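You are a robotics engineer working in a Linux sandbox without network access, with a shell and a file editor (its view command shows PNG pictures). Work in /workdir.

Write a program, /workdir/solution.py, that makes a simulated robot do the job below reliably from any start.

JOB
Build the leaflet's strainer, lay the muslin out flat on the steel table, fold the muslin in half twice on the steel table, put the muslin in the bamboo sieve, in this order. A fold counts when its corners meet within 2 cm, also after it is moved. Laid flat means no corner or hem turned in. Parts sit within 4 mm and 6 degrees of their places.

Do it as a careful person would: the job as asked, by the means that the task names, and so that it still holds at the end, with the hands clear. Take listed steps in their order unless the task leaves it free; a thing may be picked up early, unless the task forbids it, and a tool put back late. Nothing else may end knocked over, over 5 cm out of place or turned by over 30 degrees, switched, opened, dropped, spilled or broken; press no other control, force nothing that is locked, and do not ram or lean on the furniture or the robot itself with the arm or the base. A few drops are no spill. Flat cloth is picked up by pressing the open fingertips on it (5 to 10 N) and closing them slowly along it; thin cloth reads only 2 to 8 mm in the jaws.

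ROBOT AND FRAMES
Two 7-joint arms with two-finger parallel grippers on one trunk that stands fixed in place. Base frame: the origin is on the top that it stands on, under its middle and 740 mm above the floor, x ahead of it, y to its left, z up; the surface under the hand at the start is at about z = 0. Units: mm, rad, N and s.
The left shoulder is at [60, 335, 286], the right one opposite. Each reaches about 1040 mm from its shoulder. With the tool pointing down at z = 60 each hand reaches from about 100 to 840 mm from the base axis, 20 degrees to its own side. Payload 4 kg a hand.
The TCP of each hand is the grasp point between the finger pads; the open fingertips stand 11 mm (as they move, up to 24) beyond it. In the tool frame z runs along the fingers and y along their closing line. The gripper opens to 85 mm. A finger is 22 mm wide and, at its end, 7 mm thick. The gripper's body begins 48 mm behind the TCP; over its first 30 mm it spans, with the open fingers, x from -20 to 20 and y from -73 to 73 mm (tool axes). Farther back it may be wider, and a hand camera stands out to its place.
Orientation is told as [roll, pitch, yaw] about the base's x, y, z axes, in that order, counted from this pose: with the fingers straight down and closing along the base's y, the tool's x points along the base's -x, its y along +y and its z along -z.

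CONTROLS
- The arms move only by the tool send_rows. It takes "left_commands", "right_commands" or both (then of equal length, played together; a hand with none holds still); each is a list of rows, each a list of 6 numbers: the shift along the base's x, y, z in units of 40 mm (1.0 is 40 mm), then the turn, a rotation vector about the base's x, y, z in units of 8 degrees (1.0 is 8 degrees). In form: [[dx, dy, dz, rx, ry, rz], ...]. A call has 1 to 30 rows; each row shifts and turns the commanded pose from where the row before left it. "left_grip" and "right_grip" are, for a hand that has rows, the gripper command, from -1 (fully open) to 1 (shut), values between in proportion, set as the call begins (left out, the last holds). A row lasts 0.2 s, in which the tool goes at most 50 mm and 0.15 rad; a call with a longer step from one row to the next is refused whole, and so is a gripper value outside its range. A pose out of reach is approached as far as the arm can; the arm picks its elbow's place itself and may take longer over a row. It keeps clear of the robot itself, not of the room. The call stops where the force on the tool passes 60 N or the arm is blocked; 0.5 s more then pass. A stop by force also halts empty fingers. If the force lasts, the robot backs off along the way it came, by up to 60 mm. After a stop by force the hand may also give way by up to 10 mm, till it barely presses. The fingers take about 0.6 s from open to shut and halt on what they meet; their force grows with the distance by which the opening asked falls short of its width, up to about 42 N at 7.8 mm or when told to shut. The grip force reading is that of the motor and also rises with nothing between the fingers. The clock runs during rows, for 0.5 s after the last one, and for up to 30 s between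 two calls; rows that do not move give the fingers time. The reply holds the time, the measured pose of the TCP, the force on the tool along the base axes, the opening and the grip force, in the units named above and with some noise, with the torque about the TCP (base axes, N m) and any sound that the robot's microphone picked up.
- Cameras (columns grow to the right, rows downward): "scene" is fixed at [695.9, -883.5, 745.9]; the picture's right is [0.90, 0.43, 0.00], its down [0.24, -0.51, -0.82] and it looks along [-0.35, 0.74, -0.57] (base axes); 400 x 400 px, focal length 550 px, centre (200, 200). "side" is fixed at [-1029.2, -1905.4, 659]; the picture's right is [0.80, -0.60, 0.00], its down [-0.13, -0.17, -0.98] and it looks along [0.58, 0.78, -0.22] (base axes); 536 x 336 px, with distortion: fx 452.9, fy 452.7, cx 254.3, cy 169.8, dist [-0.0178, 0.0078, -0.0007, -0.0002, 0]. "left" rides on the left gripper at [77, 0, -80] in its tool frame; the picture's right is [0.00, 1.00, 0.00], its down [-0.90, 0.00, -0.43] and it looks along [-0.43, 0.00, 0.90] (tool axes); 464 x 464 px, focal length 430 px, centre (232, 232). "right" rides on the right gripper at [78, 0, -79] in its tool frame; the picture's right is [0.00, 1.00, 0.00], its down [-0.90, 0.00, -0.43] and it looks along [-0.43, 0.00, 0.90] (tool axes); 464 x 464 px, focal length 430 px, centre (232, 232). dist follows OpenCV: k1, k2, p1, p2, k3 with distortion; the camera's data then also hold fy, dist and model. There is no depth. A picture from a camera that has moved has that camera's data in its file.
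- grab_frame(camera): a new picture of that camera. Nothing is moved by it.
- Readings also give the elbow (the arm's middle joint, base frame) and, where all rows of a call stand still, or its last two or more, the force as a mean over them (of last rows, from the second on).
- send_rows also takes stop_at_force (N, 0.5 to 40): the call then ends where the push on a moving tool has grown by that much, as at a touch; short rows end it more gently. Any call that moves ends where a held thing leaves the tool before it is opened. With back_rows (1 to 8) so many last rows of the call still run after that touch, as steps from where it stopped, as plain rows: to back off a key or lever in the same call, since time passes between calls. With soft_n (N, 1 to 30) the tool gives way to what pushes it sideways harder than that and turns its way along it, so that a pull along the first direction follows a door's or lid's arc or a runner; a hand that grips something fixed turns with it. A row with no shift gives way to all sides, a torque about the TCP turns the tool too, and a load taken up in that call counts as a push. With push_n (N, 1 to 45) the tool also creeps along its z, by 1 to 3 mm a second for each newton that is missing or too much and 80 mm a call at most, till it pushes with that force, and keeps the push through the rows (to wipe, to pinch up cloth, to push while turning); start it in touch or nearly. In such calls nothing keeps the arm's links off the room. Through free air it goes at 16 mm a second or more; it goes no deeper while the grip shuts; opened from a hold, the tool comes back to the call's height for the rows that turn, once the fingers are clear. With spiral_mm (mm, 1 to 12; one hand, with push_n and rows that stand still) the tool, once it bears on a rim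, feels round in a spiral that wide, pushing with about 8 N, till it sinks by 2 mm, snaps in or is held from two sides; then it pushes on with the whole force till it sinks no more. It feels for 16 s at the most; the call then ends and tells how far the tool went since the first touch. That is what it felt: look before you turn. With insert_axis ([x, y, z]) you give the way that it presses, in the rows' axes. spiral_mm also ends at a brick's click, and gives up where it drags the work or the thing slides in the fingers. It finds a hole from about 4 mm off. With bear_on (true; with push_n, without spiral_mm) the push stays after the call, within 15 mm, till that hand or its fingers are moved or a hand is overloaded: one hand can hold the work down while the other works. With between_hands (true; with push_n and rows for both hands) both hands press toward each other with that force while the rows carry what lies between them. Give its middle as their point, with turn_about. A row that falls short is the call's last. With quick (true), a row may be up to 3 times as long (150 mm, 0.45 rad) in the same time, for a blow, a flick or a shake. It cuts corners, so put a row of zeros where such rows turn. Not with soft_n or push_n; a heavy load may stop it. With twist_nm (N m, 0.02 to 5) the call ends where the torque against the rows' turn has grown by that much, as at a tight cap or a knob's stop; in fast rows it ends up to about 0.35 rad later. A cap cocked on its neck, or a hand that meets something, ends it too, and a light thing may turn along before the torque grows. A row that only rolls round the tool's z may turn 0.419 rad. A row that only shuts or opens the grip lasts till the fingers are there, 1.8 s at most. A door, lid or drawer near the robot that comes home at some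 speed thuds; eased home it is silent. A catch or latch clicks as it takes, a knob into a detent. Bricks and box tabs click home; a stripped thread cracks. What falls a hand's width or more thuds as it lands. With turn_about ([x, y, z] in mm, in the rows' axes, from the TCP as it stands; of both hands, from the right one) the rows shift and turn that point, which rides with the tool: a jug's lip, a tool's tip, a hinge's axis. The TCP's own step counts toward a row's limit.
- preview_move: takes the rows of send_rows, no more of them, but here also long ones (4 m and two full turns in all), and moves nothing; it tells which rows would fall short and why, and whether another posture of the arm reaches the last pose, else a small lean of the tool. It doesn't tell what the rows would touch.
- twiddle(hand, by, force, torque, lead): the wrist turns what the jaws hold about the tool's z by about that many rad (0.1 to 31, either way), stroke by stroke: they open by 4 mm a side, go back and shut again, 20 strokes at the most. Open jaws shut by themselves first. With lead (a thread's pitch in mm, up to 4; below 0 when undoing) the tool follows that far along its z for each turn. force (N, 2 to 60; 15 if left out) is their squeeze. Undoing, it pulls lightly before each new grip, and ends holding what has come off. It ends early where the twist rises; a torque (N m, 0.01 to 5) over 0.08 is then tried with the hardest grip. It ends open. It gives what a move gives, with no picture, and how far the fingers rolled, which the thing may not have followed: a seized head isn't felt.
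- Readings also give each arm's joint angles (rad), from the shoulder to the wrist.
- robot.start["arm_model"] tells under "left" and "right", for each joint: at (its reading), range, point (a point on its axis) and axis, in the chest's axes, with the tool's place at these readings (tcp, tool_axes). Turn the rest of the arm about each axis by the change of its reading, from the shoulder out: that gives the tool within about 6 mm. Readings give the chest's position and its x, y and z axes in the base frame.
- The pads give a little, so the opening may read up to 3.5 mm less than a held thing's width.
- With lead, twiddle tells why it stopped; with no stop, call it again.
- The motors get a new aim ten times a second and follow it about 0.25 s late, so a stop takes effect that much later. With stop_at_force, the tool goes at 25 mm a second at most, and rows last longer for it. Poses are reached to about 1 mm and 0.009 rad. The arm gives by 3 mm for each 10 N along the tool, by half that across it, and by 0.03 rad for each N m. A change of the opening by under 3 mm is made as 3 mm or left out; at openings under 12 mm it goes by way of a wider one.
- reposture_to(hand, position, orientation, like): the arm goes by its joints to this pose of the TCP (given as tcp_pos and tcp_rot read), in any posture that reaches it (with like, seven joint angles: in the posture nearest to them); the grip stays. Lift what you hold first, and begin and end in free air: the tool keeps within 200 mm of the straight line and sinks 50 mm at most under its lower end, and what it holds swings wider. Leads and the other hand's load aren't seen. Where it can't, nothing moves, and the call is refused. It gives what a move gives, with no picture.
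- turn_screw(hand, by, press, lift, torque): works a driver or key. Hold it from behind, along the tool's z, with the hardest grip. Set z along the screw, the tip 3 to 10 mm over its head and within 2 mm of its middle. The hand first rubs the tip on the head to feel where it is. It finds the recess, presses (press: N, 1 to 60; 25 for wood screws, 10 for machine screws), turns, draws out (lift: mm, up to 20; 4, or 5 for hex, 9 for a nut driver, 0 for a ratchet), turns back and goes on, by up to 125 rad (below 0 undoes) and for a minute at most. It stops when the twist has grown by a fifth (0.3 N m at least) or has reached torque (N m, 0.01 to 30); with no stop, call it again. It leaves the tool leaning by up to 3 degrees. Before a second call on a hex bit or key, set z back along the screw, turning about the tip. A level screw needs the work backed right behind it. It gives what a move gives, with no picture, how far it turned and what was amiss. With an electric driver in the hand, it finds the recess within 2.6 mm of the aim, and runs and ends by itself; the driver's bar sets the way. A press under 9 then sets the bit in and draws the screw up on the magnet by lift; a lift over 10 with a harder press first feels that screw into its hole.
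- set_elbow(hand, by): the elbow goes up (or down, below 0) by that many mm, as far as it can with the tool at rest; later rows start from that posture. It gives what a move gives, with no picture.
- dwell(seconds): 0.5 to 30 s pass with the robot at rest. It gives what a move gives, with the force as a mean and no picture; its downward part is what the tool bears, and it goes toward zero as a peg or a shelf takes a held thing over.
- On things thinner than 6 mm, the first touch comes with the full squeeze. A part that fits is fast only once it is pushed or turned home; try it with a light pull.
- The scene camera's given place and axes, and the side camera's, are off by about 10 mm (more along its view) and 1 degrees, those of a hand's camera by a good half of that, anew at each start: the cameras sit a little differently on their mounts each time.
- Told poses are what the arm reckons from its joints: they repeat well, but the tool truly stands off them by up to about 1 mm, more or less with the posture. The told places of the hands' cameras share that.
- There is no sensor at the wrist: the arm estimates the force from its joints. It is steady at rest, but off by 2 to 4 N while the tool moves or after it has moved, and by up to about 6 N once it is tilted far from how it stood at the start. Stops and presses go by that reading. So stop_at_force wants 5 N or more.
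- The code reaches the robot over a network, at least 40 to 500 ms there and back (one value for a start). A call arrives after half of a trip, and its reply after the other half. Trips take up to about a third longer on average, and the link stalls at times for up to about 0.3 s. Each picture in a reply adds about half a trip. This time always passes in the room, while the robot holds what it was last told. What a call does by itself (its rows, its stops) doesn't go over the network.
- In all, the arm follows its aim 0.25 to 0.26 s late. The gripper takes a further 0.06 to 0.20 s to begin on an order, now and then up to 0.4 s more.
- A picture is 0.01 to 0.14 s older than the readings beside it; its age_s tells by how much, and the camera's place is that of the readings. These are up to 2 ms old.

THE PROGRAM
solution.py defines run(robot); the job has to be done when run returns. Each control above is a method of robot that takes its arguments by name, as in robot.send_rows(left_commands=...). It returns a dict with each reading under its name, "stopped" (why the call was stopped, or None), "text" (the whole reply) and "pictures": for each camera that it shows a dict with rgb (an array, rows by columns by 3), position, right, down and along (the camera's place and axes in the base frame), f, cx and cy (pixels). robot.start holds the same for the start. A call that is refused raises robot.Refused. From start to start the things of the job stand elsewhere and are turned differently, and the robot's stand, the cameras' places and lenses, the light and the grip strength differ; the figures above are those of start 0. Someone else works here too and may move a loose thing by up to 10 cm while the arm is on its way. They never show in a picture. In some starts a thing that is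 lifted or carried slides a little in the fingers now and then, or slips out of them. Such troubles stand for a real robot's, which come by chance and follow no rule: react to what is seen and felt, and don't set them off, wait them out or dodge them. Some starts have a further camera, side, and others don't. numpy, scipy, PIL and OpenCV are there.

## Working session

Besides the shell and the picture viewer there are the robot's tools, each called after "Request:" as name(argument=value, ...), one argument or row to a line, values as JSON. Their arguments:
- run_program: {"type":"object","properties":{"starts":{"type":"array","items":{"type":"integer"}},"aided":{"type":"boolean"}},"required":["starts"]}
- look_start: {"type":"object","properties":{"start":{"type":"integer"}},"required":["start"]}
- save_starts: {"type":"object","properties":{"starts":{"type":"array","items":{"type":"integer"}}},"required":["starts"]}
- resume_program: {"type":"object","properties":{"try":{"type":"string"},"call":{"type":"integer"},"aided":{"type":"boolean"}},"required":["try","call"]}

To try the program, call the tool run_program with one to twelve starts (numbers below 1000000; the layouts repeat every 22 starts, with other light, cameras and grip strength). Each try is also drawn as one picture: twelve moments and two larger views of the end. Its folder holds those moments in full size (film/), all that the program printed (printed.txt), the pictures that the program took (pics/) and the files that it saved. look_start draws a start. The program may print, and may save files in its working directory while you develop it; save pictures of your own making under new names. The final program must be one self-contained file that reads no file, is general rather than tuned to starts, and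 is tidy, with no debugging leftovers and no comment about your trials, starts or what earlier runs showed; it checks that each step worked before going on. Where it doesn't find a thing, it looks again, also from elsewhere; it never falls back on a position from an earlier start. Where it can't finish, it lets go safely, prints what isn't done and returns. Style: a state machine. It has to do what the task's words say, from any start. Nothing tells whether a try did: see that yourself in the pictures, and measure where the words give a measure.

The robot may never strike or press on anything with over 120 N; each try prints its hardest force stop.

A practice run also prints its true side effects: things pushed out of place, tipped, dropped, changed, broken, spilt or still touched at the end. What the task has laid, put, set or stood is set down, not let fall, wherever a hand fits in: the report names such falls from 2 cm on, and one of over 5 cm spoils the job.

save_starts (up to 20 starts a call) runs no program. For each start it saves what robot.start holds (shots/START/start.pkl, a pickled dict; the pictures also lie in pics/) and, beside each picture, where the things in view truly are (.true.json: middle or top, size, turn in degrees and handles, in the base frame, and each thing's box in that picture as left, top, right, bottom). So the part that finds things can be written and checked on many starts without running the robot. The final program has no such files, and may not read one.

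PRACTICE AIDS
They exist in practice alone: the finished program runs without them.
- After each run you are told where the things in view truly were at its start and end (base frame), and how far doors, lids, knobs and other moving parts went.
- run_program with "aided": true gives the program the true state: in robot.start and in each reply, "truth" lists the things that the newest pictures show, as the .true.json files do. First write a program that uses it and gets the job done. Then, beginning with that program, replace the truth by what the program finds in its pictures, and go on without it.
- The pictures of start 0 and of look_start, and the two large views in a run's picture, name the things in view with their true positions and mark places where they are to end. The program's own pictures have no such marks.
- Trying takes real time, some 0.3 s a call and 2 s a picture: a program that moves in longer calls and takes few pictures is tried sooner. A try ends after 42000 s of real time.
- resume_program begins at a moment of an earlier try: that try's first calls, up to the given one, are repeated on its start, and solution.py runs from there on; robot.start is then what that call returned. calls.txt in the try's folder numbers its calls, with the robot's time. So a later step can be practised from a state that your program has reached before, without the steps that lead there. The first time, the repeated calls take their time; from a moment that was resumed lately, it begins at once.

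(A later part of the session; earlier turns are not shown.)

```bash
cd /workdir && cat src/60_courses.py src/70_job.py src/shim.py
```

```text
# ---------------------------------------------------------------- courses for the muslin

HEM = 315            # the muslin's side
LAYING_DRAG = 60     # how far its trailing end is drawn over the table
EDGE_INSET = 9       # how far inside an edge the middle between the open fingertips comes down
CREEP = 13           # how far a pinch at a hem draws the cloth along
END_INSET = 24       # and how far from that edge's ends


@dataclass(frozen=True)
class Stack:
    """How to handle the muslin with so many layers."""
    size: tuple
    opening: float   # of the fingers before a pinch
    lean: float      # that lets one fingertip bear on the cloth and the other on the table
    skim: float      # the height at which a fingertip passes just over it
    flap: float      # how far its edge, once smoothed, lies beyond the place where it was let go


STACKS = (Stack((HEM, HEM), 34, 2, 2.5, 33), Stack((HEM, 156), 40, 3, 4.5, 36), Stack((158, 155), 41, 4, 8, 0))


def widened(poses, span):
    """The two hands' poses, with their fingertips so far apart."""
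    way = fingertips(poses["left"]) - fingertips(poses["right"])
    return {hand: p + pose(*SIDE[hand] * unit(way) * (span - length(way)) / 2) for hand, p in poses.items()}


def moved(poses, way, distances):
    """The two hands' poses, each moved so far along this way."""
    return {hand: poses[hand] + pose(*distance * way) for hand, distance in zip(HANDS, distances)}


def offset(sides):
    """How far to the left hand's side a cloth lies whose two side edges lie so much farther out than expected."""
    return np.nansum(sides * [1, -1]) / max(1, np.isfinite(sides).sum())


def plan_course(room, stations, limit=np.inf, give=(45, 45, 35), free=(YAW, PITCH, ROLL)):
    """Leans the hands to suit, at each of these poses of their fingertips. Gives the cost and the hands' poses.

    `give` is the yaw, pitch and roll that cost as much as a pose at the limit. At the first pose, only
    the `free` angles change.
    """
    hands = list(stations[0])
    leans, worst, course = np.zeros((len(hands), 6)), 0.0, []
    for station in stations:
        def poses(leans):
            return {hand: holding(station[hand] + lean) for hand, lean in zip(hands, leans)}

        def cost(leans, before=leans):
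            return awkwardness(room, poses(leans)) + ((np.vstack([leans, leans - before])[:, 3:] / give) ** 2).sum() / 3

        changes = [way * change.reshape(-1, 6) for j, change in enumerate(np.eye(leans.size)) for way in (6, -6)
                   if j % 6 in ((YAW, PITCH, ROLL) if course else free)]
        least, improving = cost(leans), True
        while improving and least > 0.02:
            improving = False
            for change in changes:
                while (value := cost(leans + change)) < least - 0.003:
                    least, leans, improving = value, leans + change, True
        course.append(poses(leans))
        on_the_way = zip(*(between(course[-2:][0][hand], course[-1][hand], 4) for hand in hands))
        worst = max(worst, least, *(awkwardness(room, dict(zip(hands, pair))) for pair in on_the_way))
        if worst > limit:
            return np.inf, None
    return worst, course


# Which hand takes the left end of a line of cloth, and how each is turned to it.
TWO_HANDED = list(itertools.product((HANDS, HANDS[::-1]), itertools.product((90, 270), repeat=2)))


def line(middle, span, splay=0.0):
    """The poses of the left and the right end of a line that lies across this pose, each so far turned outward."""
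    return [placed(middle, pose(0, side * span / 2, 0, side * splay)) for side in (1, -1)]


def plan_line(room, lines, limit=3.0, holds=TWO_HANDED, **options):
    """The easiest way to hold a line of cloth by its ends and take it through these places: cost, hold and course.

    Each place is given as the poses of the line's left and right end.
    """
    best = np.inf, None, None
    for hold in holds:
        stations = [{} for _ in lines]
        for ends, hand, yaw in zip(zip(*lines), *hold):
            tips = [placed(end, pose(yaw=yaw)) for end in ends]
            for station, tip in zip(stations, tips):
                station[hand] = tip + unwound(hand, tips[0]) - tips[0]
        cost, course = plan_course(room, stations, min(limit, best[0]), **options)
        if course:
            best = cost, hold, course
    return best


def edge_pose(left, right):
    """The pose midway between two points that has them to its left and its right."""
    return pose(*(left + right)[:2] / 2, 0, heading(left - right) - 90)


def edge_grip(a, b, stack, insets=(END_INSET, END_INSET)):
    """Where to pinch the edge from a to b: the pose midway between the hands, their span, and their line."""
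    left, right = a + insets[0] * unit(b - a), b + insets[1] * unit(a - b)
    middle, span = placed(edge_pose(left, right), pose(EDGE_INSET)), length(left - right)
    return middle, span, line(middle - pose(pitch=stack.lean), span)


def folding(corners, stack):
    """The way of the first two corners over to the other two."""
    a, b, c, d = corners
    start, span, grip = edge_grip(a, b, stack, [V['fi'] if stack is STACKS[0] else END_INSET] * 2)
    end = placed(edge_pose(d, c), pose(-stack.flap - CREEP))
    way = pose(*(end - start)[:3], wrap(end[YAW] - start[YAW]))
    arc = ((0.04, 24, 0), (0.25, 76, 0), (0.48, 100, 0), (0.68, 86, 0), (0.88, 45, 5), (1, stack.skim + 8, 30))
    return [grip] + [line(start + share * way + pose(z=z, pitch=tilt), span) for share, z, tilt in arc]


def halved(corners):
    """The corners once the first two lie on the other two, beginning with the crease's ends."""
    a, b, c, d = corners
    return np.array([(a + d) / 2, (b + c) / 2, c, d]) - CREEP * unit(d - a)


def middle_grip(corners):
    """Where to pinch halfway between the first two corners and the other two: as for an edge."""
    left, right = (corners[:2] + corners[:1:-1]) / 2
    middle, span = edge_pose(left, right), length(left - right) - 2 * END_INSET
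    return middle, span, line(middle, span)


def stowing(corners, sieve, turn):
    """The way of the folded muslin's first two corners up and into the sieve, with the rest trailing over its rim."""
    a, b, c, d = corners
    start, span, grip = edge_grip(a, b, STACKS[2], (20, 20))
    floor = pose(*sieve[:2], sieve[2] + 4, start[YAW] + wrap(sieve[YAW] + turn - start[YAW]))
    end = 20 - length(a + b - c - d) / 4
    lift = [placed(start, pose(ahead, 0, z)) for ahead, z in ((4, 45), (40, 130), (60, 190))]
    lay = [placed(floor, pose(end + behind, 0, z)) for behind, z in ((230, 190), (215, 150), (95, 95), (20, 42), (0, 8))]
    return [grip] + [line(p, span - 3) for p in lift + list(between(lift[-1], lay[0], 4)) + lay[1:]]


def trailing(start, middle, angle, depth, tilt):
    """The way of a line of cloth up till so much hangs free below it, and its way down so that this trails into a lane."""
    drop = depth - 15
    end = placed(pose(*middle, 0, start[YAW] + wrap(angle - start[YAW])), pose(0.4 * depth))
    down = [placed(end, pose(-behind, 0, z, 0, lean * tilt)) for behind, z, lean in
            ((drop + LAYING_DRAG, drop + 30, 0), (0.5 * drop + 45, 0.5 * drop, 0), (40, 28, 1), (0, 6, 1))]
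    up = start + pose(z=down[0][2])
    return [up, *between(up, down[0], 1 + int(abs(end[YAW] - start[YAW]) / 35))], down


def lanes_in(room, stack):
    """For each direction of laying, the cost and the best place for the muslin's middle."""
    middles, half = Grid((220, -60), (460, 300), 10).points.reshape(-1, 2), np.flip(stack.size) / 2
    rim = half * [p for p in itertools.product(np.linspace(-1, 1, 9), repeat=2) if 1 in np.abs(p)]
    corners = half * box_corners([(-1, 1)] * 2)
    lanes = []
    for angle in range(0, 360, 15):
        def laid(points):
            return middles[:, None] + points @ axes_of(pose(yaw=angle))[:2, :2].T

        def free(points, z):
            return room.distances(at_height(laid(points), z).reshape(-1, 3)).reshape(len(middles), -1)

        needs = ((free(rim, 10), 55, 45), (free(corners, 10), 70, 45), (free(rim, 160), 110, 55),
                 (free(rim - [LAYING_DRAG + 30, 0], 10), 25, 65), (room.left_edge - laid(corners)[..., 1], 50, 35),
                 (length(laid(corners) - SHOULDER["left"][:2]), 230, 90))
        costs = sum((np.maximum(margin - distances.min(axis=1), 0) / scale) ** 2 for distances, margin, scale in needs)
        costs += (length(middles - [360, 0]) / 900) ** 2
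        lanes.append((costs.min(), angle, middles[costs.argmin()]))
    return lanes


def shortfall(outline, stack):
    """By how much each of the outline's sides is too short."""
    return np.maximum(np.tile(stack.size, 2) - outline.sides, 0)


def strokes_for(outline, stack, diagonal):
    """Strokes (end, direction, length) out to each corner that is turned in or too near its neighbour."""
    corners, missing = outline.corners, shortfall(outline, stack)
    for k, dent in enumerate(outline.dents):
        hems = unit(corners[k] - corners[[(k + 1) % 4, k - 1]])
        if diagonal and dent > 12:
            yield corners[k] + 8 * hems.sum(axis=0), unit(hems.sum(axis=0)), min(2 * dent + 50, 150)
        for hem, other, short in zip(hems, hems[::-1], missing[[k, k - 1]]):
            if short > 16 or dent > 12 and not diagonal:
                yield corners[k] - max(14, dent) * other + (15 + short) * hem, hem, min(2 * (dent + short) + 55, 150)


def holds_for(corners, start, outward):
    """The best places for holding the cloth with these corners down against a stroke from this start."""
    places = (start - back * outward + side * aside * across(outward)
              for aside in (0, 40, 70, 100) for back in (140, 180, 110, 85, 60, 35) for side in (1, -1)[:1 + bool(aside)]
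              if np.hypot(back, aside) > 80)
    return [place for place in places if cv2.pointPolygonTest(np.float32(corners), place.tolist(), True) > 20][:5]


def hem_cost(outline, a, b):
    """Low where the outline between two tips looks like a whole hem between two corners."""
    span = length(b.place - a.place)
    bulge = (outline.stretch(a, b) - a.place) @ -across(unit(b.place - a.place))
    return (max(HEM - 10 - span, 4 * (span - HEM - 5), 0) / 100 + bulge.max() / 30 - bulge.min() / 100
            + sum(max(tip.angle - 92, (tip.angle - 92) / 6) for tip in (a, b)) / 40)


# ---------------------------------------------------------------- the state machine

State = Enum("State", "SURVEY INSPECT ADD_BATTEN ADD_SIEVE ASSESS SPREAD SMOOTH TURN_OVER SHIFT FOLD STOW VERIFY DONE")


class Job:
    """Each state's action gives the next state. A setback leads to the state's fallback, which looks again."""

    def __init__(self, robot):
        self.robot, self.room = robot, Room()
        self.arms = Arms(robot, self.room)
        self.strainer = Strainer(self.arms, self.room)
        self.muslin = None
        self.built = self.laid_flat = self.stowed = False
        # For each state: its action, its fallback, and how often it may be entered.
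        self.states = {
            State.SURVEY: (self.survey, State.SURVEY, 3),
            State.INSPECT: (self.inspect, State.INSPECT, 36),
            State.ADD_BATTEN: (self.add_batten, State.INSPECT, 16),
            State.ADD_SIEVE: (self.add_sieve, State.INSPECT, 8),
            State.ASSESS: (self.assess, State.ASSESS, 90),
            State.SPREAD: (self.spread, State.ASSESS, 25),
            State.SMOOTH: (self.smooth, State.ASSESS, 30),
            State.TURN_OVER: (self.turn_over, State.ASSESS, 10),
            State.SHIFT: (self.shift, State.ASSESS, 10),
            State.FOLD: (self.fold, State.ASSESS, 14),
            State.STOW: (self.stow, State.ASSESS, 8),
            State.VERIFY: (self.verify, State.ASSESS, 8)}

    def run(self):
        state, entries = State.SURVEY, Counter()
        while state is not State.DONE:
            action, fallback, limit = self.states[state]
            entries[state] += 1
            if entries[state] > limit:
                break
            note('STATE', state.name)
            try:
                state = action()
            except OutOfReach as setback:
                note('SETBACK', setback)
                print(f"{state.name}: {setback}")
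                state = State.SHIFT
            except (Setback, self.robot.Refused) as setback:
                note('SETBACK', setback)
                print(f"{state.name}: {setback}")
                state = fallback
                with suppress(Setback, self.robot.Refused):
                    self.arms.settle()
        with suppress(Setback, self.robot.Refused):
            self.arms.settle()
            self.arms.park(*HANDS)
        print("Done." if state is State.DONE else "Not done: " + ", ".join(self.steps_left()) + ".")

    def steps_left(self):
        steps = {"building the strainer": self.built, "laying the muslin out flat": self.laid_flat,
                 "folding the muslin twice": self.laid_flat and self.muslin.folds == 2, "putting the muslin in the sieve": False}
        return [step for step, done in steps.items() if not done]

    def survey(self):
        self.strainer.survey()
        return State.INSPECT

    def inspect(self):
        strainer = self.strainer
        strainer.inspect_pan()
        note('pan', strainer.pan.pose, [(p.pose, round(p.match, 2)) for k in SEATS for p in strainer.parts[k]], true('pan'), true('sieve'))
        self.built = not strainer.free_seats(SIEVE)
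        if not self.built:
            return State.ADD_BATTEN if strainer.free_seats(BATTEN) and not strainer.parts[SIEVE] else State.ADD_SIEVE
        self.muslin = self.muslin or Muslin(self.arms, self.room)
        keep(self)
        return State.VERIFY if self.stowed else State.ASSESS

    def add_batten(self):
        self.strainer.add(BATTEN)
        return State.INSPECT

    def add_sieve(self):
        self.strainer.add(SIEVE)
        return State.INSPECT

    def assess(self):
        """Looks at the muslin and chooses what it needs. After a fold that has gone wrong it is spread out anew."""
        muslin = self.muslin
        muslin.look()
        if muslin.is_in_shape():
            if muslin.is_neat() or muslin.folds and len(muslin.flaws) > 0:
                self.laid_flat = True
                note('FLAT', muslin.folds)
                return State.STOW if muslin.folds == 2 else State.FOLD
            if muslin.yields_to_smoothing():
                return State.SMOOTH
            if not muslin.folds and muslin.cover > 0.89:
                return State.TURN_OVER
        if muslin.folds and V.get('on'):
            return State.STOW if muslin.folds == 2 else State.FOLD
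        muslin.folds = 0
        return State.TURN_OVER if muslin.cover > 0.5 and muslin.sound_hems() else State.SPREAD

    def spread(self):
        self.muslin.spread()
        return State.ASSESS

    def smooth(self):
        self.muslin.smooth()
        return State.ASSESS

    def turn_over(self):
        self.muslin.turn_over()
        return State.ASSESS

    def shift(self):
        self.muslin.shift()
        return State.ASSESS

    def fold(self):
        self.muslin.fold()
        return State.ASSESS

    def stow(self):
        self.strainer.inspect_pan()
        if not self.strainer.free_seats(SIEVE):
            self.muslin.stow(self.strainer.parts[SIEVE][0])
            self.stowed = True
        return State.INSPECT

    def verify(self):
        self.stowed = self.muslin.lies_in(self.strainer.parts[SIEVE][0])
        if not self.stowed:
            raise Setback("the muslin does not lie wholly in the sieve")
        return State.DONE


def run(robot):
    Job(robot).run()

# ---- practice shim
import re, pickle, time, builtins, traceback, sys
np.set_printoptions(precision=1,suppress=True,linewidth=250)
_f=open('log.txt','w'); _T0=time.time()
class Spy:
    n=0; t=0; truth={}
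    def __init__(s,r):
        s.r=r; s.Refused=r.Refused; s.start=r.start
        if 'left_tcp_pos' not in s.start: s.start=r.dwell(seconds=0.5)
        s.last=s.start
    def __getattr__(s,name):
        def call(**k):
            r=getattr(s.r,name)(**k); Spy.n+=1
            if r.get('truth'): Spy.truth=r['truth']
            if name=='grab_frame':
                fr=sys._getframe(1).f_locals.get('self')
                pickle.dump(dict(r,arms={a:b for a,b in s.last.items() if a!='pictures'},mounts=getattr(fr,'mounts',None),casts=getattr(fr,'casts',{})),open(f'p{Spy.n:03d}.pkl','wb'))
            elif 'left_tcp_pos' in r:
                s.last=r; Spy.t=r['t']
                extra=[l for l in r['text'].split('\n') if not l.startswith(('left_','right_','t:','chest','left joints','right joints')) and 'as much as was asked' not in l]
                if extra or name!='send_rows': note('   !',name,str(extra)[:260])
            return r
        return call
def note(*a): builtins.print(f'[{Spy.n} t{Spy.t:.0f} r{time.time()-_T0:.0f}]',*[round(float(x),2) if isinstance(x,(float,np.floating)) else re.sub(r'(\.\d\d)\d+',r'\1',re.sub(r'np.float\d+|array|\n','',str(x))) for x in a],file=_f,flush=True)
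def true(name):
    return [(t['centre'],t['yaw'],t['tilt']) if name!='muslin' else (np.array(t['own_corners'],int).tolist(),t['top_z'],t['lies_open'],sorted(round(float(length(np.subtract(a,b)))) for a,b in itertools.combinations(t['own_corners'],2))) for t in Spy.truth if name in t['name'] and 'centre' in t]
def rel(name,poses,way):
    T=[t['own_corners'] for t in Spy.truth if t['name']=='muslin']
    if not T: return
    C=np.array(T[0]); out=[]
    if name in 'mphs':
        f=[fingertips(poses[h]) for h in HANDS]; m=np.mean(f,axis=0); o=unit(f[0]-f[1]); w=across(o)*np.sign(across(o)@way)
        return note('rel',name,*[f"{i}({(q[:2]-m)@w:.0f},{(q[:2]-m)@o:.0f},{q[2]:.0f})" for i,q in enumerate(C)])
    for h,p in poses.items():
        f=fingertips(p); o=unit(f-fingertips(poses[OTHER[h]]))
        out+=[f"{h[0]}{i}({(q[:2]-f)@way:.0f},{(q[:2]-f)@o:.0f},{q[2]:.0f})" for i,q in enumerate(C) if length(q[:2]-f)<60]
    note('rel',name,*out)
def snap(arms,name,poses,way):
    if Spy.truth: arms.robot.grab_frame(camera='scene'); note(name,true('muslin')); rel(name[0],poses,way)
def keep(job):
    arms,S,room=job.arms,job.strainer,job.room; note('BUILT')
    pickle.dump(dict(mounts=arms.mounts,casts=arms.casts,leaflet=S.leaflet.pose,pan=S.pan.pose,sieve=S.parts[SIEVE][0].pose,table=(room.wall,room.right_edge,room.left_edge)),open('state.pk','wb'))
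V=dict(direct=1,fi=24,ti=50,F=True,on=1)
```

```bash
cd /workdir && cat src/40_motion.py src/30_outline.py; cat tools/mk.sh tmp/r_full.py tools/fs.py
```

```text
# ---------------------------------------------------------------- room and reach

SHOULDER = {hand: np.array([60.0, 335.0 * SIDE[hand], 286.0]) for hand in HANDS}
UPPER_ARM, FOREARM, HAND_LENGTH = 421, 314, 310
WIDE_OPEN, PINCH_OPENING = 85, 36
FINGERTIPS = 24   # how far the shut fingertips stand beyond the grasp point
PARKED = {"left": pose(400, 420, 320, 150), "right": pose(400, -440, 320, 210)}


def holding(tip):
    """The hand's pose in which its fingertips have this pose, with their lowest edge at its height."""
    edge = np.abs(axes_of(tip)[2, :2]) @ [11, 8]
    return pose(*to_base(tip, [0, 0, FINGERTIPS]) + [0, 0, edge], *tip[3:])


def fingertips(p):
    return to_base(p, [0, 0, -FINGERTIPS])[:2]


def hand_balls(p, opening):
    """Balls (x, y, z, radius) that fill a hand, its camera and its wrist."""
    finger = opening / 2
    balls = [(-78, 0, 100, 20), (45, 0, 105, 24), (0, 0, 125, 40), (0, 0, 175, 38), (0, 0, 225, 38),
             (0, 0, 275, 48), (0, 0, 310, 55)]
    for side in (-1, 1):
        balls += [(-55, 28 * side, 155, 26), (0, 48 * side, 72, 22), (0, (finger + 18) * side, 32, 17),
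                  (0, (finger + 2) * side, -6, 10)]
    balls = np.array(balls, float)
    return np.column_stack([to_base(p, balls[:, :3]), balls[:, 3]])


def gap(balls, others):
    return (length(balls[:, None, :3] - others[:, :3]) - balls[:, None, 3] - others[:, 3]).min()


def wrist_of(hand, p):
    """Where the wrist is, from the shoulder."""
    return to_base(p, [0, 0, HAND_LENGTH]) - SHOULDER[hand]


def unwound(hand, p):
    """The pose with its yaw counted within the one turn that the wrist can make."""
    bearing = heading(wrist_of(hand, p))
    return pose(*p[:3], bearing + (p[3] - bearing) % 360, *p[4:])


def forearm_to(wrist):
    """The forearm's direction, with the elbow up."""
    reach = length(wrist)
    bend = np.clip((FOREARM ** 2 + reach ** 2 - UPPER_ARM ** 2) / (2 * FOREARM * reach), -1, 1)
    slope = np.arcsin(wrist[2] / reach) - np.arccos(bend)
    return np.append(unit(wrist[:2]) * np.cos(slope), np.sin(slope))


def arm_balls(hand, p, opening):
    """Balls that fill an arm and its hand."""
    wrist = wrist_of(hand, p)
    elbow = wrist - FOREARM * forearm_to(wrist)
    points = np.vstack([between(wrist, elbow, 4), between(elbow, 0.5 * elbow, 2)])
    return np.vstack([hand_balls(p, opening), np.column_stack([points + SHOULDER[hand], np.full(len(points), 55)])])


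def strain(hand, p):
    """0 where the arm takes this pose with ease, 1 or more at its limits."""
    wrist = wrist_of(hand, p)
    reach, out = length(wrist), length(wrist[:2])
    kink = np.degrees(np.arccos(np.clip(-forearm_to(wrist) @ axes_of(p)[:, 2], -1, 1)))
    twist = abs(p[3] - heading(wrist) - 180)
    return max(0.0, (300 - reach) / 45, (reach - 680) / 42, (270 - out) / 110, (kink - 95) / 20,
               (twist - 140) / 30, (abs(heading(wrist)) - 80) / 30)


class Room:
    """What the hands have to keep clear of."""

    POSTS = ((0, 0, 62, 120), (0, 0, 35, 800), (60, 330, 50, 340), (60, -330, 50, 340))  # x, y, radius, height

    def __init__(self):
        self.wall, self.right_edge, self.left_edge = np.inf, -np.inf, np.inf
        self.things = []

    def distances(self, points, ignore=()):
        """From each point to the nearest obstacle other than the table top."""
        nearest = self.wall - points[:, 0]
        for x, y, radius, height in self.POSTS:
            nearest = np.minimum(nearest, np.maximum(length(points[:, :2] - [x, y]) - radius, points[:, 2] - height))
        for thing in self.things:
            if thing not in ignore:
                local = to_local(thing.pose, points)
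                for low, high in np.transpose(thing.shape.boxes, (0, 2, 1)):
                    beyond = np.maximum(low - local, local - high)
                    nearest = np.minimum(nearest, length(np.maximum(beyond, 0)) + np.minimum(beyond.max(axis=1), 0))
        return nearest

    def solids(self):
        """The corners of everything that may block a view."""
        ring = direction(np.arange(0, 360, 30)).T
        posts = [np.vstack([at_height([x, y] + radius * ring, z) for z in (0, min(height, 340))])
                 for x, y, radius, height in self.POSTS]
        return posts + [thing.solids(4)[0] if thing.shape is LEAFLET else np.vstack(thing.solids(4)) for thing in self.things]

    def clearance(self, balls, ignore=()):
        return (self.distances(balls[:, :3], ignore) - balls[:, 3]).min()


def awkwardness(room, poses, ignore=()):
    """Near 0 where the hands take these poses with ease and in the clear, over 1 at the limit."""
    cost, bodies = 0.0, []
    for hand, p in poses.items():
        balls = arm_balls(hand, p, PINCH_OPENING)
        radii = balls[:, 3]
        free = np.minimum(room.distances(balls[:, :3], ignore), np.where(radii > 10, balls[:, 2], np.inf)) - radii
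        cost += strain(hand, p) ** 4 + 7 * max(0, 1 - (free / np.clip(1.3 * radii - 5, 12, 32)).min()) ** 2
        bodies.append(balls)
    if len(poses) > 1:
        crossed = (poses["right"] - poses["left"])[1]
        cost += (max(0, 35 - gap(*bodies)) / 18) ** 2 + (max(0, crossed) / 200) ** 2
    return cost


def find_way(start, goal, clear, moving):
    """Waypoints for a pair of hands: straight, else over the top, else where branches from both ends meet."""
    if clear(start, goal):
        return [goal]
    trees = [[start]], [[goal]]
    for rise in (0, 70, 150):
        up, over = start.copy(), goal.copy()
        up[:, 2] = over[:, 2] = np.maximum(start, goal)[:, 2] + rise * moving[:, 0]
        if clear(start, up) and clear(goal, over):
            if clear(up, over):
                return [up, over, goal]
            trees[0].append([start, up])
            trees[1].append([goal, over])
    chance = np.random.default_rng(0)
    for k in range(2500):
        near, far = trees[k % 2], trees[1 - k % 2]
        branch = near[int(len(near) * chance.random() ** 2)]
        stride = chance.normal(size=(2, 6)) * pose(70, 70, 60, 25) * chance.random()
        node = branch[-1] + chance.random((2, 6)) ** 3 * (far[0][0] - branch[-1]) + moving * stride
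        if clear(branch[-1], node):
            near.append(branch + [node])
            other = min(far, key=lambda other: length(other[-1] - node).sum() * (1 + chance.random()))
            if clear(node, other[-1]):
                way, kept = (near[-1] + other[::-1])[::1 - 2 * (k % 2)], [0]
                while kept[-1] < len(way) - 1:
                    reached = (j for j in range(len(way) - 1, kept[-1] + 1, -1) if clear(way[kept[-1]], way[j]))
                    kept.append(next(reached, kept[-1] + 1))
                return [way[j] for j in kept[1:]]
    return None


def eye_pose(target, distance, yaw, tilt=0.0):
    """The hand's pose in which its camera looks at the target, so far tilted from straight down."""
    p = pose(yaw=yaw, pitch=25.5 - tilt)
    p[:3] = to_base(pose(*target, yaw, -tilt), [0, 0, distance]) - axes_of(p) @ [-77, 0, 80]
    return p


# ---------------------------------------------------------------- the arms

class Slipped(Setback):
    """What a hand held has left it."""


class Arms:
    def __init__(self, robot, room):
        self.robot, self.room = robot, room
        self.readings = robot.start
        self.mounts = {hand: pose() for hand in HANDS}
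        self.casts = {}
        self.last_yaw = {hand: 180.0 for hand in HANDS}

    def pose(self, hand):
        roll, pitch, yaw = np.degrees(self.readings[hand + "_tcp_rot"])
        yaw = self.last_yaw[hand] + wrap(yaw - self.last_yaw[hand])
        return pose(*self.readings[hand + "_tcp_pos"], yaw, pitch, roll)

    def opening(self, hand):
        return self.readings[hand + "_gripper_width"]

    def force(self, hand):
        return np.array(self.readings[hand + "_contact_force"], float)

    def balls(self, hand):
        return hand_balls(self.pose(hand), self.opening(hand))

    def play(self, paths, grips=None, despite_slips=False, **options):
        """Takes the hands through their poses, one a row. Tells whether a touch ended it early."""
        options.update({hand + "_grip": 1 - 2 * opening / WIDE_OPEN for hand, opening in (grips or {}).items()})
        done, aims = 0, {hand: self.pose(hand) for hand in paths}
        while done < max(map(len, paths.values())):
            commands = {}
            for hand, path in paths.items():
                poses = np.vstack([aims[hand], path[done:done + 30]])
                turns = Rotation.from_matrix([axes_of(b) @ axes_of(a).T for a, b in zip(poses, poses[1:])])
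                rows = np.hstack([np.diff(poses[:, :3], axis=0) / 40, turns.as_rotvec(degrees=True) / 8])
                commands[hand + "_commands"], aims[hand] = rows.tolist(), poses[-1]
            self.readings = self.robot.send_rows(**commands, **options)
            stopped = self.readings["stopped"]
            row = re.search(r"stopped in row (\d+)", self.readings["text"])
            done += int(row[1]) if row else 30
            self.last_yaw.update({hand: path[:done][-1][YAW] for hand, path in paths.items()})
            if stopped and "left the tool" in stopped:
                if not despite_slips:
                    raise Slipped(stopped)
                aims = {hand: self.pose(hand) for hand in paths}
            elif stopped:
                if not options.keys() & {"stop_at_force", "spiral_mm"}:
                    raise Setback(stopped)
                return True
        return False

    def move(self, routes, step=45.0, grips=None, rest=1, **options):
        """Moves each hand in straight lines through its pose or poses, `step` mm a row."""
        routes = {hand: np.vstack([self.pose(hand), route]) for hand, route in routes.items()}
        paths = {hand: [] for hand in routes}
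        for k in range(1, max(map(len, routes.values()))):
            legs = {hand: route[[min(k - 1, len(route) - 1), min(k, len(route) - 1)]] for hand, route in routes.items()}
            count = max(max(length((b - a)[:3]) / step, length((b - a)[3:]) / 7.5) for a, b in legs.values())
            for hand, (a, b) in legs.items():
                paths[hand].extend(between(a, b, int(count) + 1))
        return self.play({hand: path + path[-1:] * rest for hand, path in paths.items()}, grips, **options)

    def shift(self, hands, by, **options):
        return self.move({hand: self.pose(hand) + pose(*by) for hand in hands}, **options)

    def grip(self, hands, opening, **options):
        self.shift(hands, (0, 0, 0), grips={hand: opening for hand in hands}, **{"rest": 0, **options})

    def route(self, goals, opening=None, load=None, ignore=()):
        """For each of these hands, the poses by which it gets to its goal in the clear, with the balls of its load."""
        start = np.array([self.pose(hand) for hand in HANDS])
        goal = np.array([goals.get(hand, p) for hand, p in zip(HANDS, start)])

        def trouble(pair):
            bodies, values = [], []
            for hand, p in zip(HANDS, pair):
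                balls = arm_balls(hand, p, opening if hand in goals and opening else self.opening(hand))
                if hand in goals and load is not None:
                    balls = np.vstack([balls, np.column_stack([to_base(p, load[:, :3]), load[:, 3]])])
                if hand in goals:
                    values += [15 - self.room.clearance(balls, ignore), 70 - (balls[:, 2] - balls[:, 3]).min(),
                               30 * (strain(hand, p) - 0.9)]
                bodies.append(balls)
            return np.array(values + [20 - gap(*bodies)])

        limits = np.maximum(np.maximum(trouble(start), trouble(goal)), 0) + 2

        def clear(a, b):
            pairs = between(a, b, int(length(b - a).max() / 20) + 1)
            return all((trouble(pair) < limits).all() for pair in itertools.chain(pairs[::-5], pairs))

        way = find_way(start, goal, clear, np.array([[hand in goals] for hand in HANDS]))
        if way is None:
            raise Setback("there is no clear way for the hands")
        return {hand: [pair[HANDS.index(hand)] for pair in way] for hand in goals}

    def travel(self, goals, opening=None):
        """Takes empty hands through free air, and straightens an arm whose elbow has drifted on the way."""
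        grips = None if opening is None else {hand: opening for hand in goals}
        self.move(self.route(goals, opening), grips=grips, rest=2)
        for hand, goal in goals.items():
            awry = abs(self.readings[hand + "_joint angles"][2]) > 0.9 or length(self.pose(hand) - goal) > 8
            balls = self.balls(hand)
            if awry and goal[2] > 200 and min(self.room.clearance(balls), gap(balls, self.balls(OTHER[hand]))) > 90:
                with suppress(self.robot.Refused):
                    self.reposture(hand, goal)
        self.check_arrival(goals)

    def check_arrival(self, goals):
        for hand, goal in goals.items():
            if length(self.pose(hand) - goal) > 8:
                raise Setback(f"the {hand} hand fell short of its place")

    def reposture(self, hand, p):
        """Goes to a pose in free air, with the elbow up and the wrist unwound."""
        bearing = heading(wrist_of(hand, p))
        like = [-SIDE[hand] * np.radians(bearing), 0.2, 0, 1.6, 0, 1.3, -SIDE[hand] * np.radians(p[3] - bearing - 180)]
        self.readings = self.robot.reposture_to(hand=hand, position=p[:3].tolist(), like=[float(v) for v in like],
                                                orientation=np.radians(wrap(p[:2:-1])).tolist())
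        self.last_yaw[hand] = p[3]

    def park(self, *hands):
        away = {hand: PARKED[hand] for hand in hands if length(self.pose(hand) - PARKED[hand]) > 8}
        if away:
            self.travel(away)

    def drag(self, hand, p, by):
        """Presses the shut fingertips on what lies under them in this pose, and slides it over the table."""
        self.park(OTHER[hand])
        self.travel({hand: p + pose(z=70)}, 0)
        self.move({hand: p + pose(z=4)}, step=10, stop_at_force=9)
        self.shift([hand], (0, 0, 0), rest=4, push_n=7)
        self.shift([hand], (*by, 0), step=10, push_n=7)
        self.shift([hand], (0, 0, 70), step=25)

    def settle(self):
        """Sets down whatever the hands hold, and lifts them clear."""
        holders = [hand for hand in HANDS if 0.4 < self.opening(hand) < 22]
        if holders:
            self.shift(holders, (0, 0, 28 - min(self.pose(hand)[2] for hand in holders)), step=10,
                       stop_at_force=9, despite_slips=True)
            self.grip(holders, PINCH_OPENING, rest=1)
        low = [hand for hand in HANDS if self.pose(hand)[2] < 200]
        if low:
            self.shift(low, (0, 0, 70), step=25)

    def viewpoint(self, hand, target, distance, yaws=range(0, 360, 30), tilts=(0, 12, 25)):
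        """The easiest pose for looking at the target, from nearer if need be. The first of the tilts is preferred."""
        def cost(p):
            balls = hand_balls(p, WIDE_OPEN)
            tight = max(0, 30 - self.room.clearance(balls), 50 - gap(balls, self.balls(OTHER[hand])))
            return (3 * strain(hand, p) ** 2 + tight / 10 + abs(p[3] - self.pose(hand)[3]) / 400
                    + abs(p[4] - poses[0][4]) / 60)

        for nearer in range(0, 121, 30):
            poses = [unwound(hand, eye_pose(target, distance - nearer, yaw, tilt)) for tilt in tilts for yaw in yaws]
            best = min(poses, key=cost)
            if strain(hand, best) < 0.85:
                break
        return best

    def look(self, hand):
        picture = self.robot.grab_frame(camera=hand)["pictures"][hand]
        view = View(picture, hand, self.mounts[hand], self.casts.get(hand))
        for box in finger_boxes(self.opening(hand)):
            view.hide(to_base(self.pose(hand), box_corners(box)))
        for *centre, radius in self.balls(OTHER[hand]):
            view.hide(centre + box_corners([(-radius, radius)] * 3) @ view.told_axes.T)
        return view

    def look_from(self, viewpoints):
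        self.travel(viewpoints, WIDE_OPEN)
        return [self.look(hand) for hand in viewpoints]

    def look_at(self, hand, *where, **how):
        return self.look_from({hand: self.viewpoint(hand, *where, **how)})[0]


# ---------------------------------------------------------------- the muslin's outline

FINE = Grid((-20, -340), (700, 520), 1.5)


@dataclass
class Tip:
    """A place where the outline comes to a point."""
    place: np.ndarray
    outward: np.ndarray
    angle: float
    index: int


@dataclass
class Outline:
    points: np.ndarray   # 2 mm apart, anticlockwise
    hidden: np.ndarray   # those of them beyond which no camera could see

    @cached_property
    def area(self):
        return cv2.contourArea(self.points)

    @cached_property
    def middle(self):
        moments = cv2.moments(self.points)
        return np.array([moments["m10"], moments["m01"]]) / moments["m00"]

    @cached_property
    def box(self):
        """The corners of the smallest rectangle round it, anticlockwise, with a long side first."""
        corners = cv2.boxPoints(cv2.minAreaRect(self.points)).astype(float)
        corners = corners[np.argsort(heading((corners - corners.mean(axis=0)).T))]
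        return np.roll(corners, -length(np.diff(corners[:3], axis=0)).argmax(), axis=0)

    @cached_property
    def size(self):
        return length(np.diff(self.box[:3], axis=0))

    @cached_property
    def corners(self):
        """Where the lines of its four sides meet, in the order of the box's corners."""
        lines = []
        for a, b in zip(self.box, np.roll(self.box, -1, axis=0)):
            along, inside = (self.points - a) @ (b - a) / length(b - a) ** 2, (self.points - self.middle) @ across(b - a)
            side = self.points[(np.abs(along - 0.5) < 0.38) & (inside < 0)]
            way, point = cv2.fitLine(side, cv2.DIST_HUBER, 0, 0.01, 0.01).reshape(2, 2)
            lines.append(np.cross([*point, 1], [*way, 0]))
        meetings = np.cross(np.roll(lines, 1, axis=0), lines)
        return meetings[:, :2] / meetings[:, 2:]

    @cached_property
    def sides(self):
        return length(np.roll(self.corners, -1, axis=0) - self.corners)

    @cached_property
    def dents(self):
        """How far the outline stays from each of its corners."""
        return length(self.corners[:, None] - self.points).min(axis=1)

    @cached_property
    def tips(self):
        behind, ahead = (unit(sum(np.roll(self.points, way * k, axis=0) - self.points for k in range(8, 22)))
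                         for way in (1, -1))
        angles = (heading(behind.T) - heading(ahead.T)) % 360
        sharpest = np.min([np.roll(angles, k) for k in range(-11, 12)], axis=0)
        return [Tip(self.points[k].astype(float), -unit(behind[k] + ahead[k]), angles[k], k)
                for k in np.flatnonzero((angles == sharpest) & (angles < 155))]

    def stretch(self, first, second):
        """The outline's points from one tip on to another."""
        return np.roll(self.points, -first.index, axis=0)[:(second.index - first.index) % len(self.points) + 1]


def find_cloth(views, room):
    """The outline of what is warm in colour in every view of it and has a sharp edge, unlike the steel's reflections."""
    x, y = FINE.points.transpose(2, 0, 1)
    on_table = (x < room.wall - 10) & (y < room.left_edge - 6)
    maps, proofs = [], 0
    for view in views:
        for solid in room.solids():
            view.hide(solid)
        glare = cv2.GaussianBlur(view.rgb[..., 0], (0, 0), 0.8) > 246
        maps.append(view.from_above(np.maximum(view.warmth, np.where(glare, 0.06, -1)), FINE, 2))
        proofs = proofs + view.from_above(2 - glare, FINE, 2)[0]
    seen = on_table & (proofs > 1.5)
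    warmth = np.min([np.where(clear, warm, 1) for warm, clear in maps], axis=0) * seen
    disc = cv2.getStructuringElement(cv2.MORPH_ELLIPSE, (9, 9))
    smooth = cv2.GaussianBlur(warmth, (0, 0), 1)
    contrast = np.max([cv2.morphologyEx(cv2.GaussianBlur(warm, (0, 0), 1), cv2.MORPH_GRADIENT, disc)
                       * cv2.erode(np.uint8(clear), disc, iterations=2) for warm, clear in maps], axis=0)
    best, core = 3.0, None
    for level in np.arange(0.015, 0.061, 0.005):
        patches = cv2.morphologyEx(np.uint8((smooth > level) & (smooth < 0.13)), cv2.MORPH_OPEN, np.ones((3, 3)))
        for rim in cv2.findContours(patches, cv2.RETR_EXTERNAL, cv2.CHAIN_APPROX_NONE)[0]:
            score = (np.minimum(contrast[rim[:, 0, 1], rim[:, 0, 0]], 0.06) - 0.025).sum()
            if score > best and cv2.contourArea(rim) * FINE.cell ** 2 > 2500:
                best, core = score, cv2.fillPoly(np.zeros_like(patches), [rim], 1)
    if core is None:
        return None
    high, low = cv2.dilate(smooth, disc), cv2.erode(smooth, disc)
    edge = (2 * warmth > high + low) & (high - low > 0.025)
    cloth = (cv2.dilate(core, disc) & edge) | cv2.erode(core, np.ones((3, 3)))
    rim = max(cv2.findContours(cloth, cv2.RETR_EXTERNAL, cv2.CHAIN_APPROX_NONE)[0], key=len)[:, 0]
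    points = gaussian_filter1d(FINE.place(rim), 1.2, axis=0, mode="wrap")
    run = np.cumsum(length(points - np.roll(points, 1, axis=0)))
    points = np.column_stack([np.interp(np.arange(0, run[-1], 2), run, v, period=run[-1]) for v in points.T])
    hidden = sample(cv2.erode(np.uint8(seen), disc), FINE.pixel(points)[None])[0] < 0.5
    return Outline(np.float32(points), points[hidden])


def hem_beyond(view, point, outward, reach):
    """How far beyond the point the outermost sharp edge lies in a close view, or None. The steel's reflections are blurred."""
    steps = np.arange(-reach, reach, 0.3)
    lines = point + steps[:, None] * outward + np.arange(-8.5, 9, 0.5)[:, None, None] * across(outward)
    pixels = view.project(at_height(lines, 2))
    colours = sample(np.sqrt(view.balanced), pixels).reshape(7, 5, -1, 3).mean(axis=1)
    colours += 2 * (colours - colours.mean(axis=2, keepdims=True))
    fine, coarse = (gaussian_filter1d(colours, width, axis=1, order=1) for width in (2, 9))
    visible = cv2.erode(sample(view.clear, pixels), np.ones((1, 15))).reshape(7, 5, -1).min(axis=1) > 0.99
    found = []
    for sharpness in (length(fine) - length(coarse)) * visible:
        peaks, _ = find_peaks(sharpness, height=max(0.15, 0.2 * sharpness.max()))
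        found.extend(steps[peaks[-1:]])
    if len(found) > 3 and np.sort(np.abs(found - np.median(found)))[3] < 3:
        return np.median(found)
    return None


def edge_beyond(view, point, outward, along):
    """The same for a stretch of edge that leads away from the point, or not a number."""
    found = [beyond for step in (10, 25, 40) if (beyond := hem_beyond(view, point + step * along, outward, 21)) is not None]
    return np.median(found) if found else np.nan
#!/bin/bash
cd /workdir; cat src/[1-7]*.py src/shim.py "$@" > solution.py; python3 -c "import solution"
def run(robot):
  try:
    k=int(np.sum(robot.start['pictures']['scene']['rgb'][::50,::50]))
    V.update(fi=(24,45)[k%2],ti=(24,45)[k%2],direct=k//2%2,F=k//4%2==0); note('VAR',V)
    job=Job(Spy(robot)); a,f,n=job.states[State.ASSESS]; job.states[State.ASSESS]=(a,f,14); job.run()
  except Exception as e: note(traceback.format_exc()); print('EXC',e)
# fold summary of a run
import sys,glob,re
for d in sorted(glob.glob(f'/workdir/runs/{sys.argv[1]}*')):
    L=open(d+'/log.txt').read().split('\n'); print('==',d[-11:]); on=False; s=''
    for l in L:
        n=l[1:].split(' ')[0]; b=l.split('] ',1)[-1]
        if b.startswith('FLAT'): on=True
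        if not on: continue
        b=re.sub(r'\s+',' ',b)
        if b.startswith(('FOLD','STOW')): print(s); s=f'{n} '+b.replace('(','').replace(')','')
        elif b.startswith('rel'): s+=' |'+b[4:]
        elif b.startswith('hems'): s+=' h'+','.join(x[0]+y for x,y in re.findall(r"'(\w+)': \((-?\d+)",b))
        elif b.startswith('stroked'): s+=' =>'+re.findall(r'\[([\d, ]+)\]\)\]',b)[0].replace(' ','') if '[(' in b else ''
        elif b.startswith('stroke'): s+=' s'+('' if 'None' in b[:12] else '!')
        elif b.startswith('UNREA'): s+=' sX'
        elif b.startswith('LOOK'):
            m=re.findall(r'\[([^\[\]]*)\]',b); f=lambda t:','.join('%.0f'%float(x) for x in t.split())
            s+=f'\n      {n} L {b.split()[2]} {f(m[0])} d{f(m[1])} t'+m[-1].replace(' ','')
        elif b.startswith('END'): s+='\n      END '+' '.join(b.split()[1:3])+' '+re.findall(r'\[([^\[\]]*)\]',b)[-1]
        elif b.startswith(('STATE SPREAD','STATE TURN','STATE SHIFT','SETBACK')):
            s+=' '+b.replace('STATE ','')[:30]
            if 'SPREAD' in b: on=False
    print(s)
```

```bash
cd /workdir && tools/mk.sh tmp/r_full.py && tail -8 solution.py
```

```text
    pickle.dump(dict(mounts=arms.mounts,casts=arms.casts,leaflet=S.leaflet.pose,pan=S.pan.pose,sieve=S.parts[SIEVE][0].pose,table=(room.wall,room.right_edge,room.left_edge)),open('state.pk','wb'))
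V=dict(direct=1,fi=24,ti=50,F=True,on=1)
def run(robot):
  try:
    k=int(np.sum(robot.start['pictures']['scene']['rgb'][::50,::50]))
    V.update(fi=(24,45)[k%2],ti=(24,45)[k%2],direct=k//2%2,F=k//4%2==0); note('VAR',V)
    job=Job(Spy(robot)); a,f,n=job.states[State.ASSESS]; job.states[State.ASSESS]=(a,f,14); job.run()
  except Exception as e: note(traceback.format_exc()); print('EXC',e)
```

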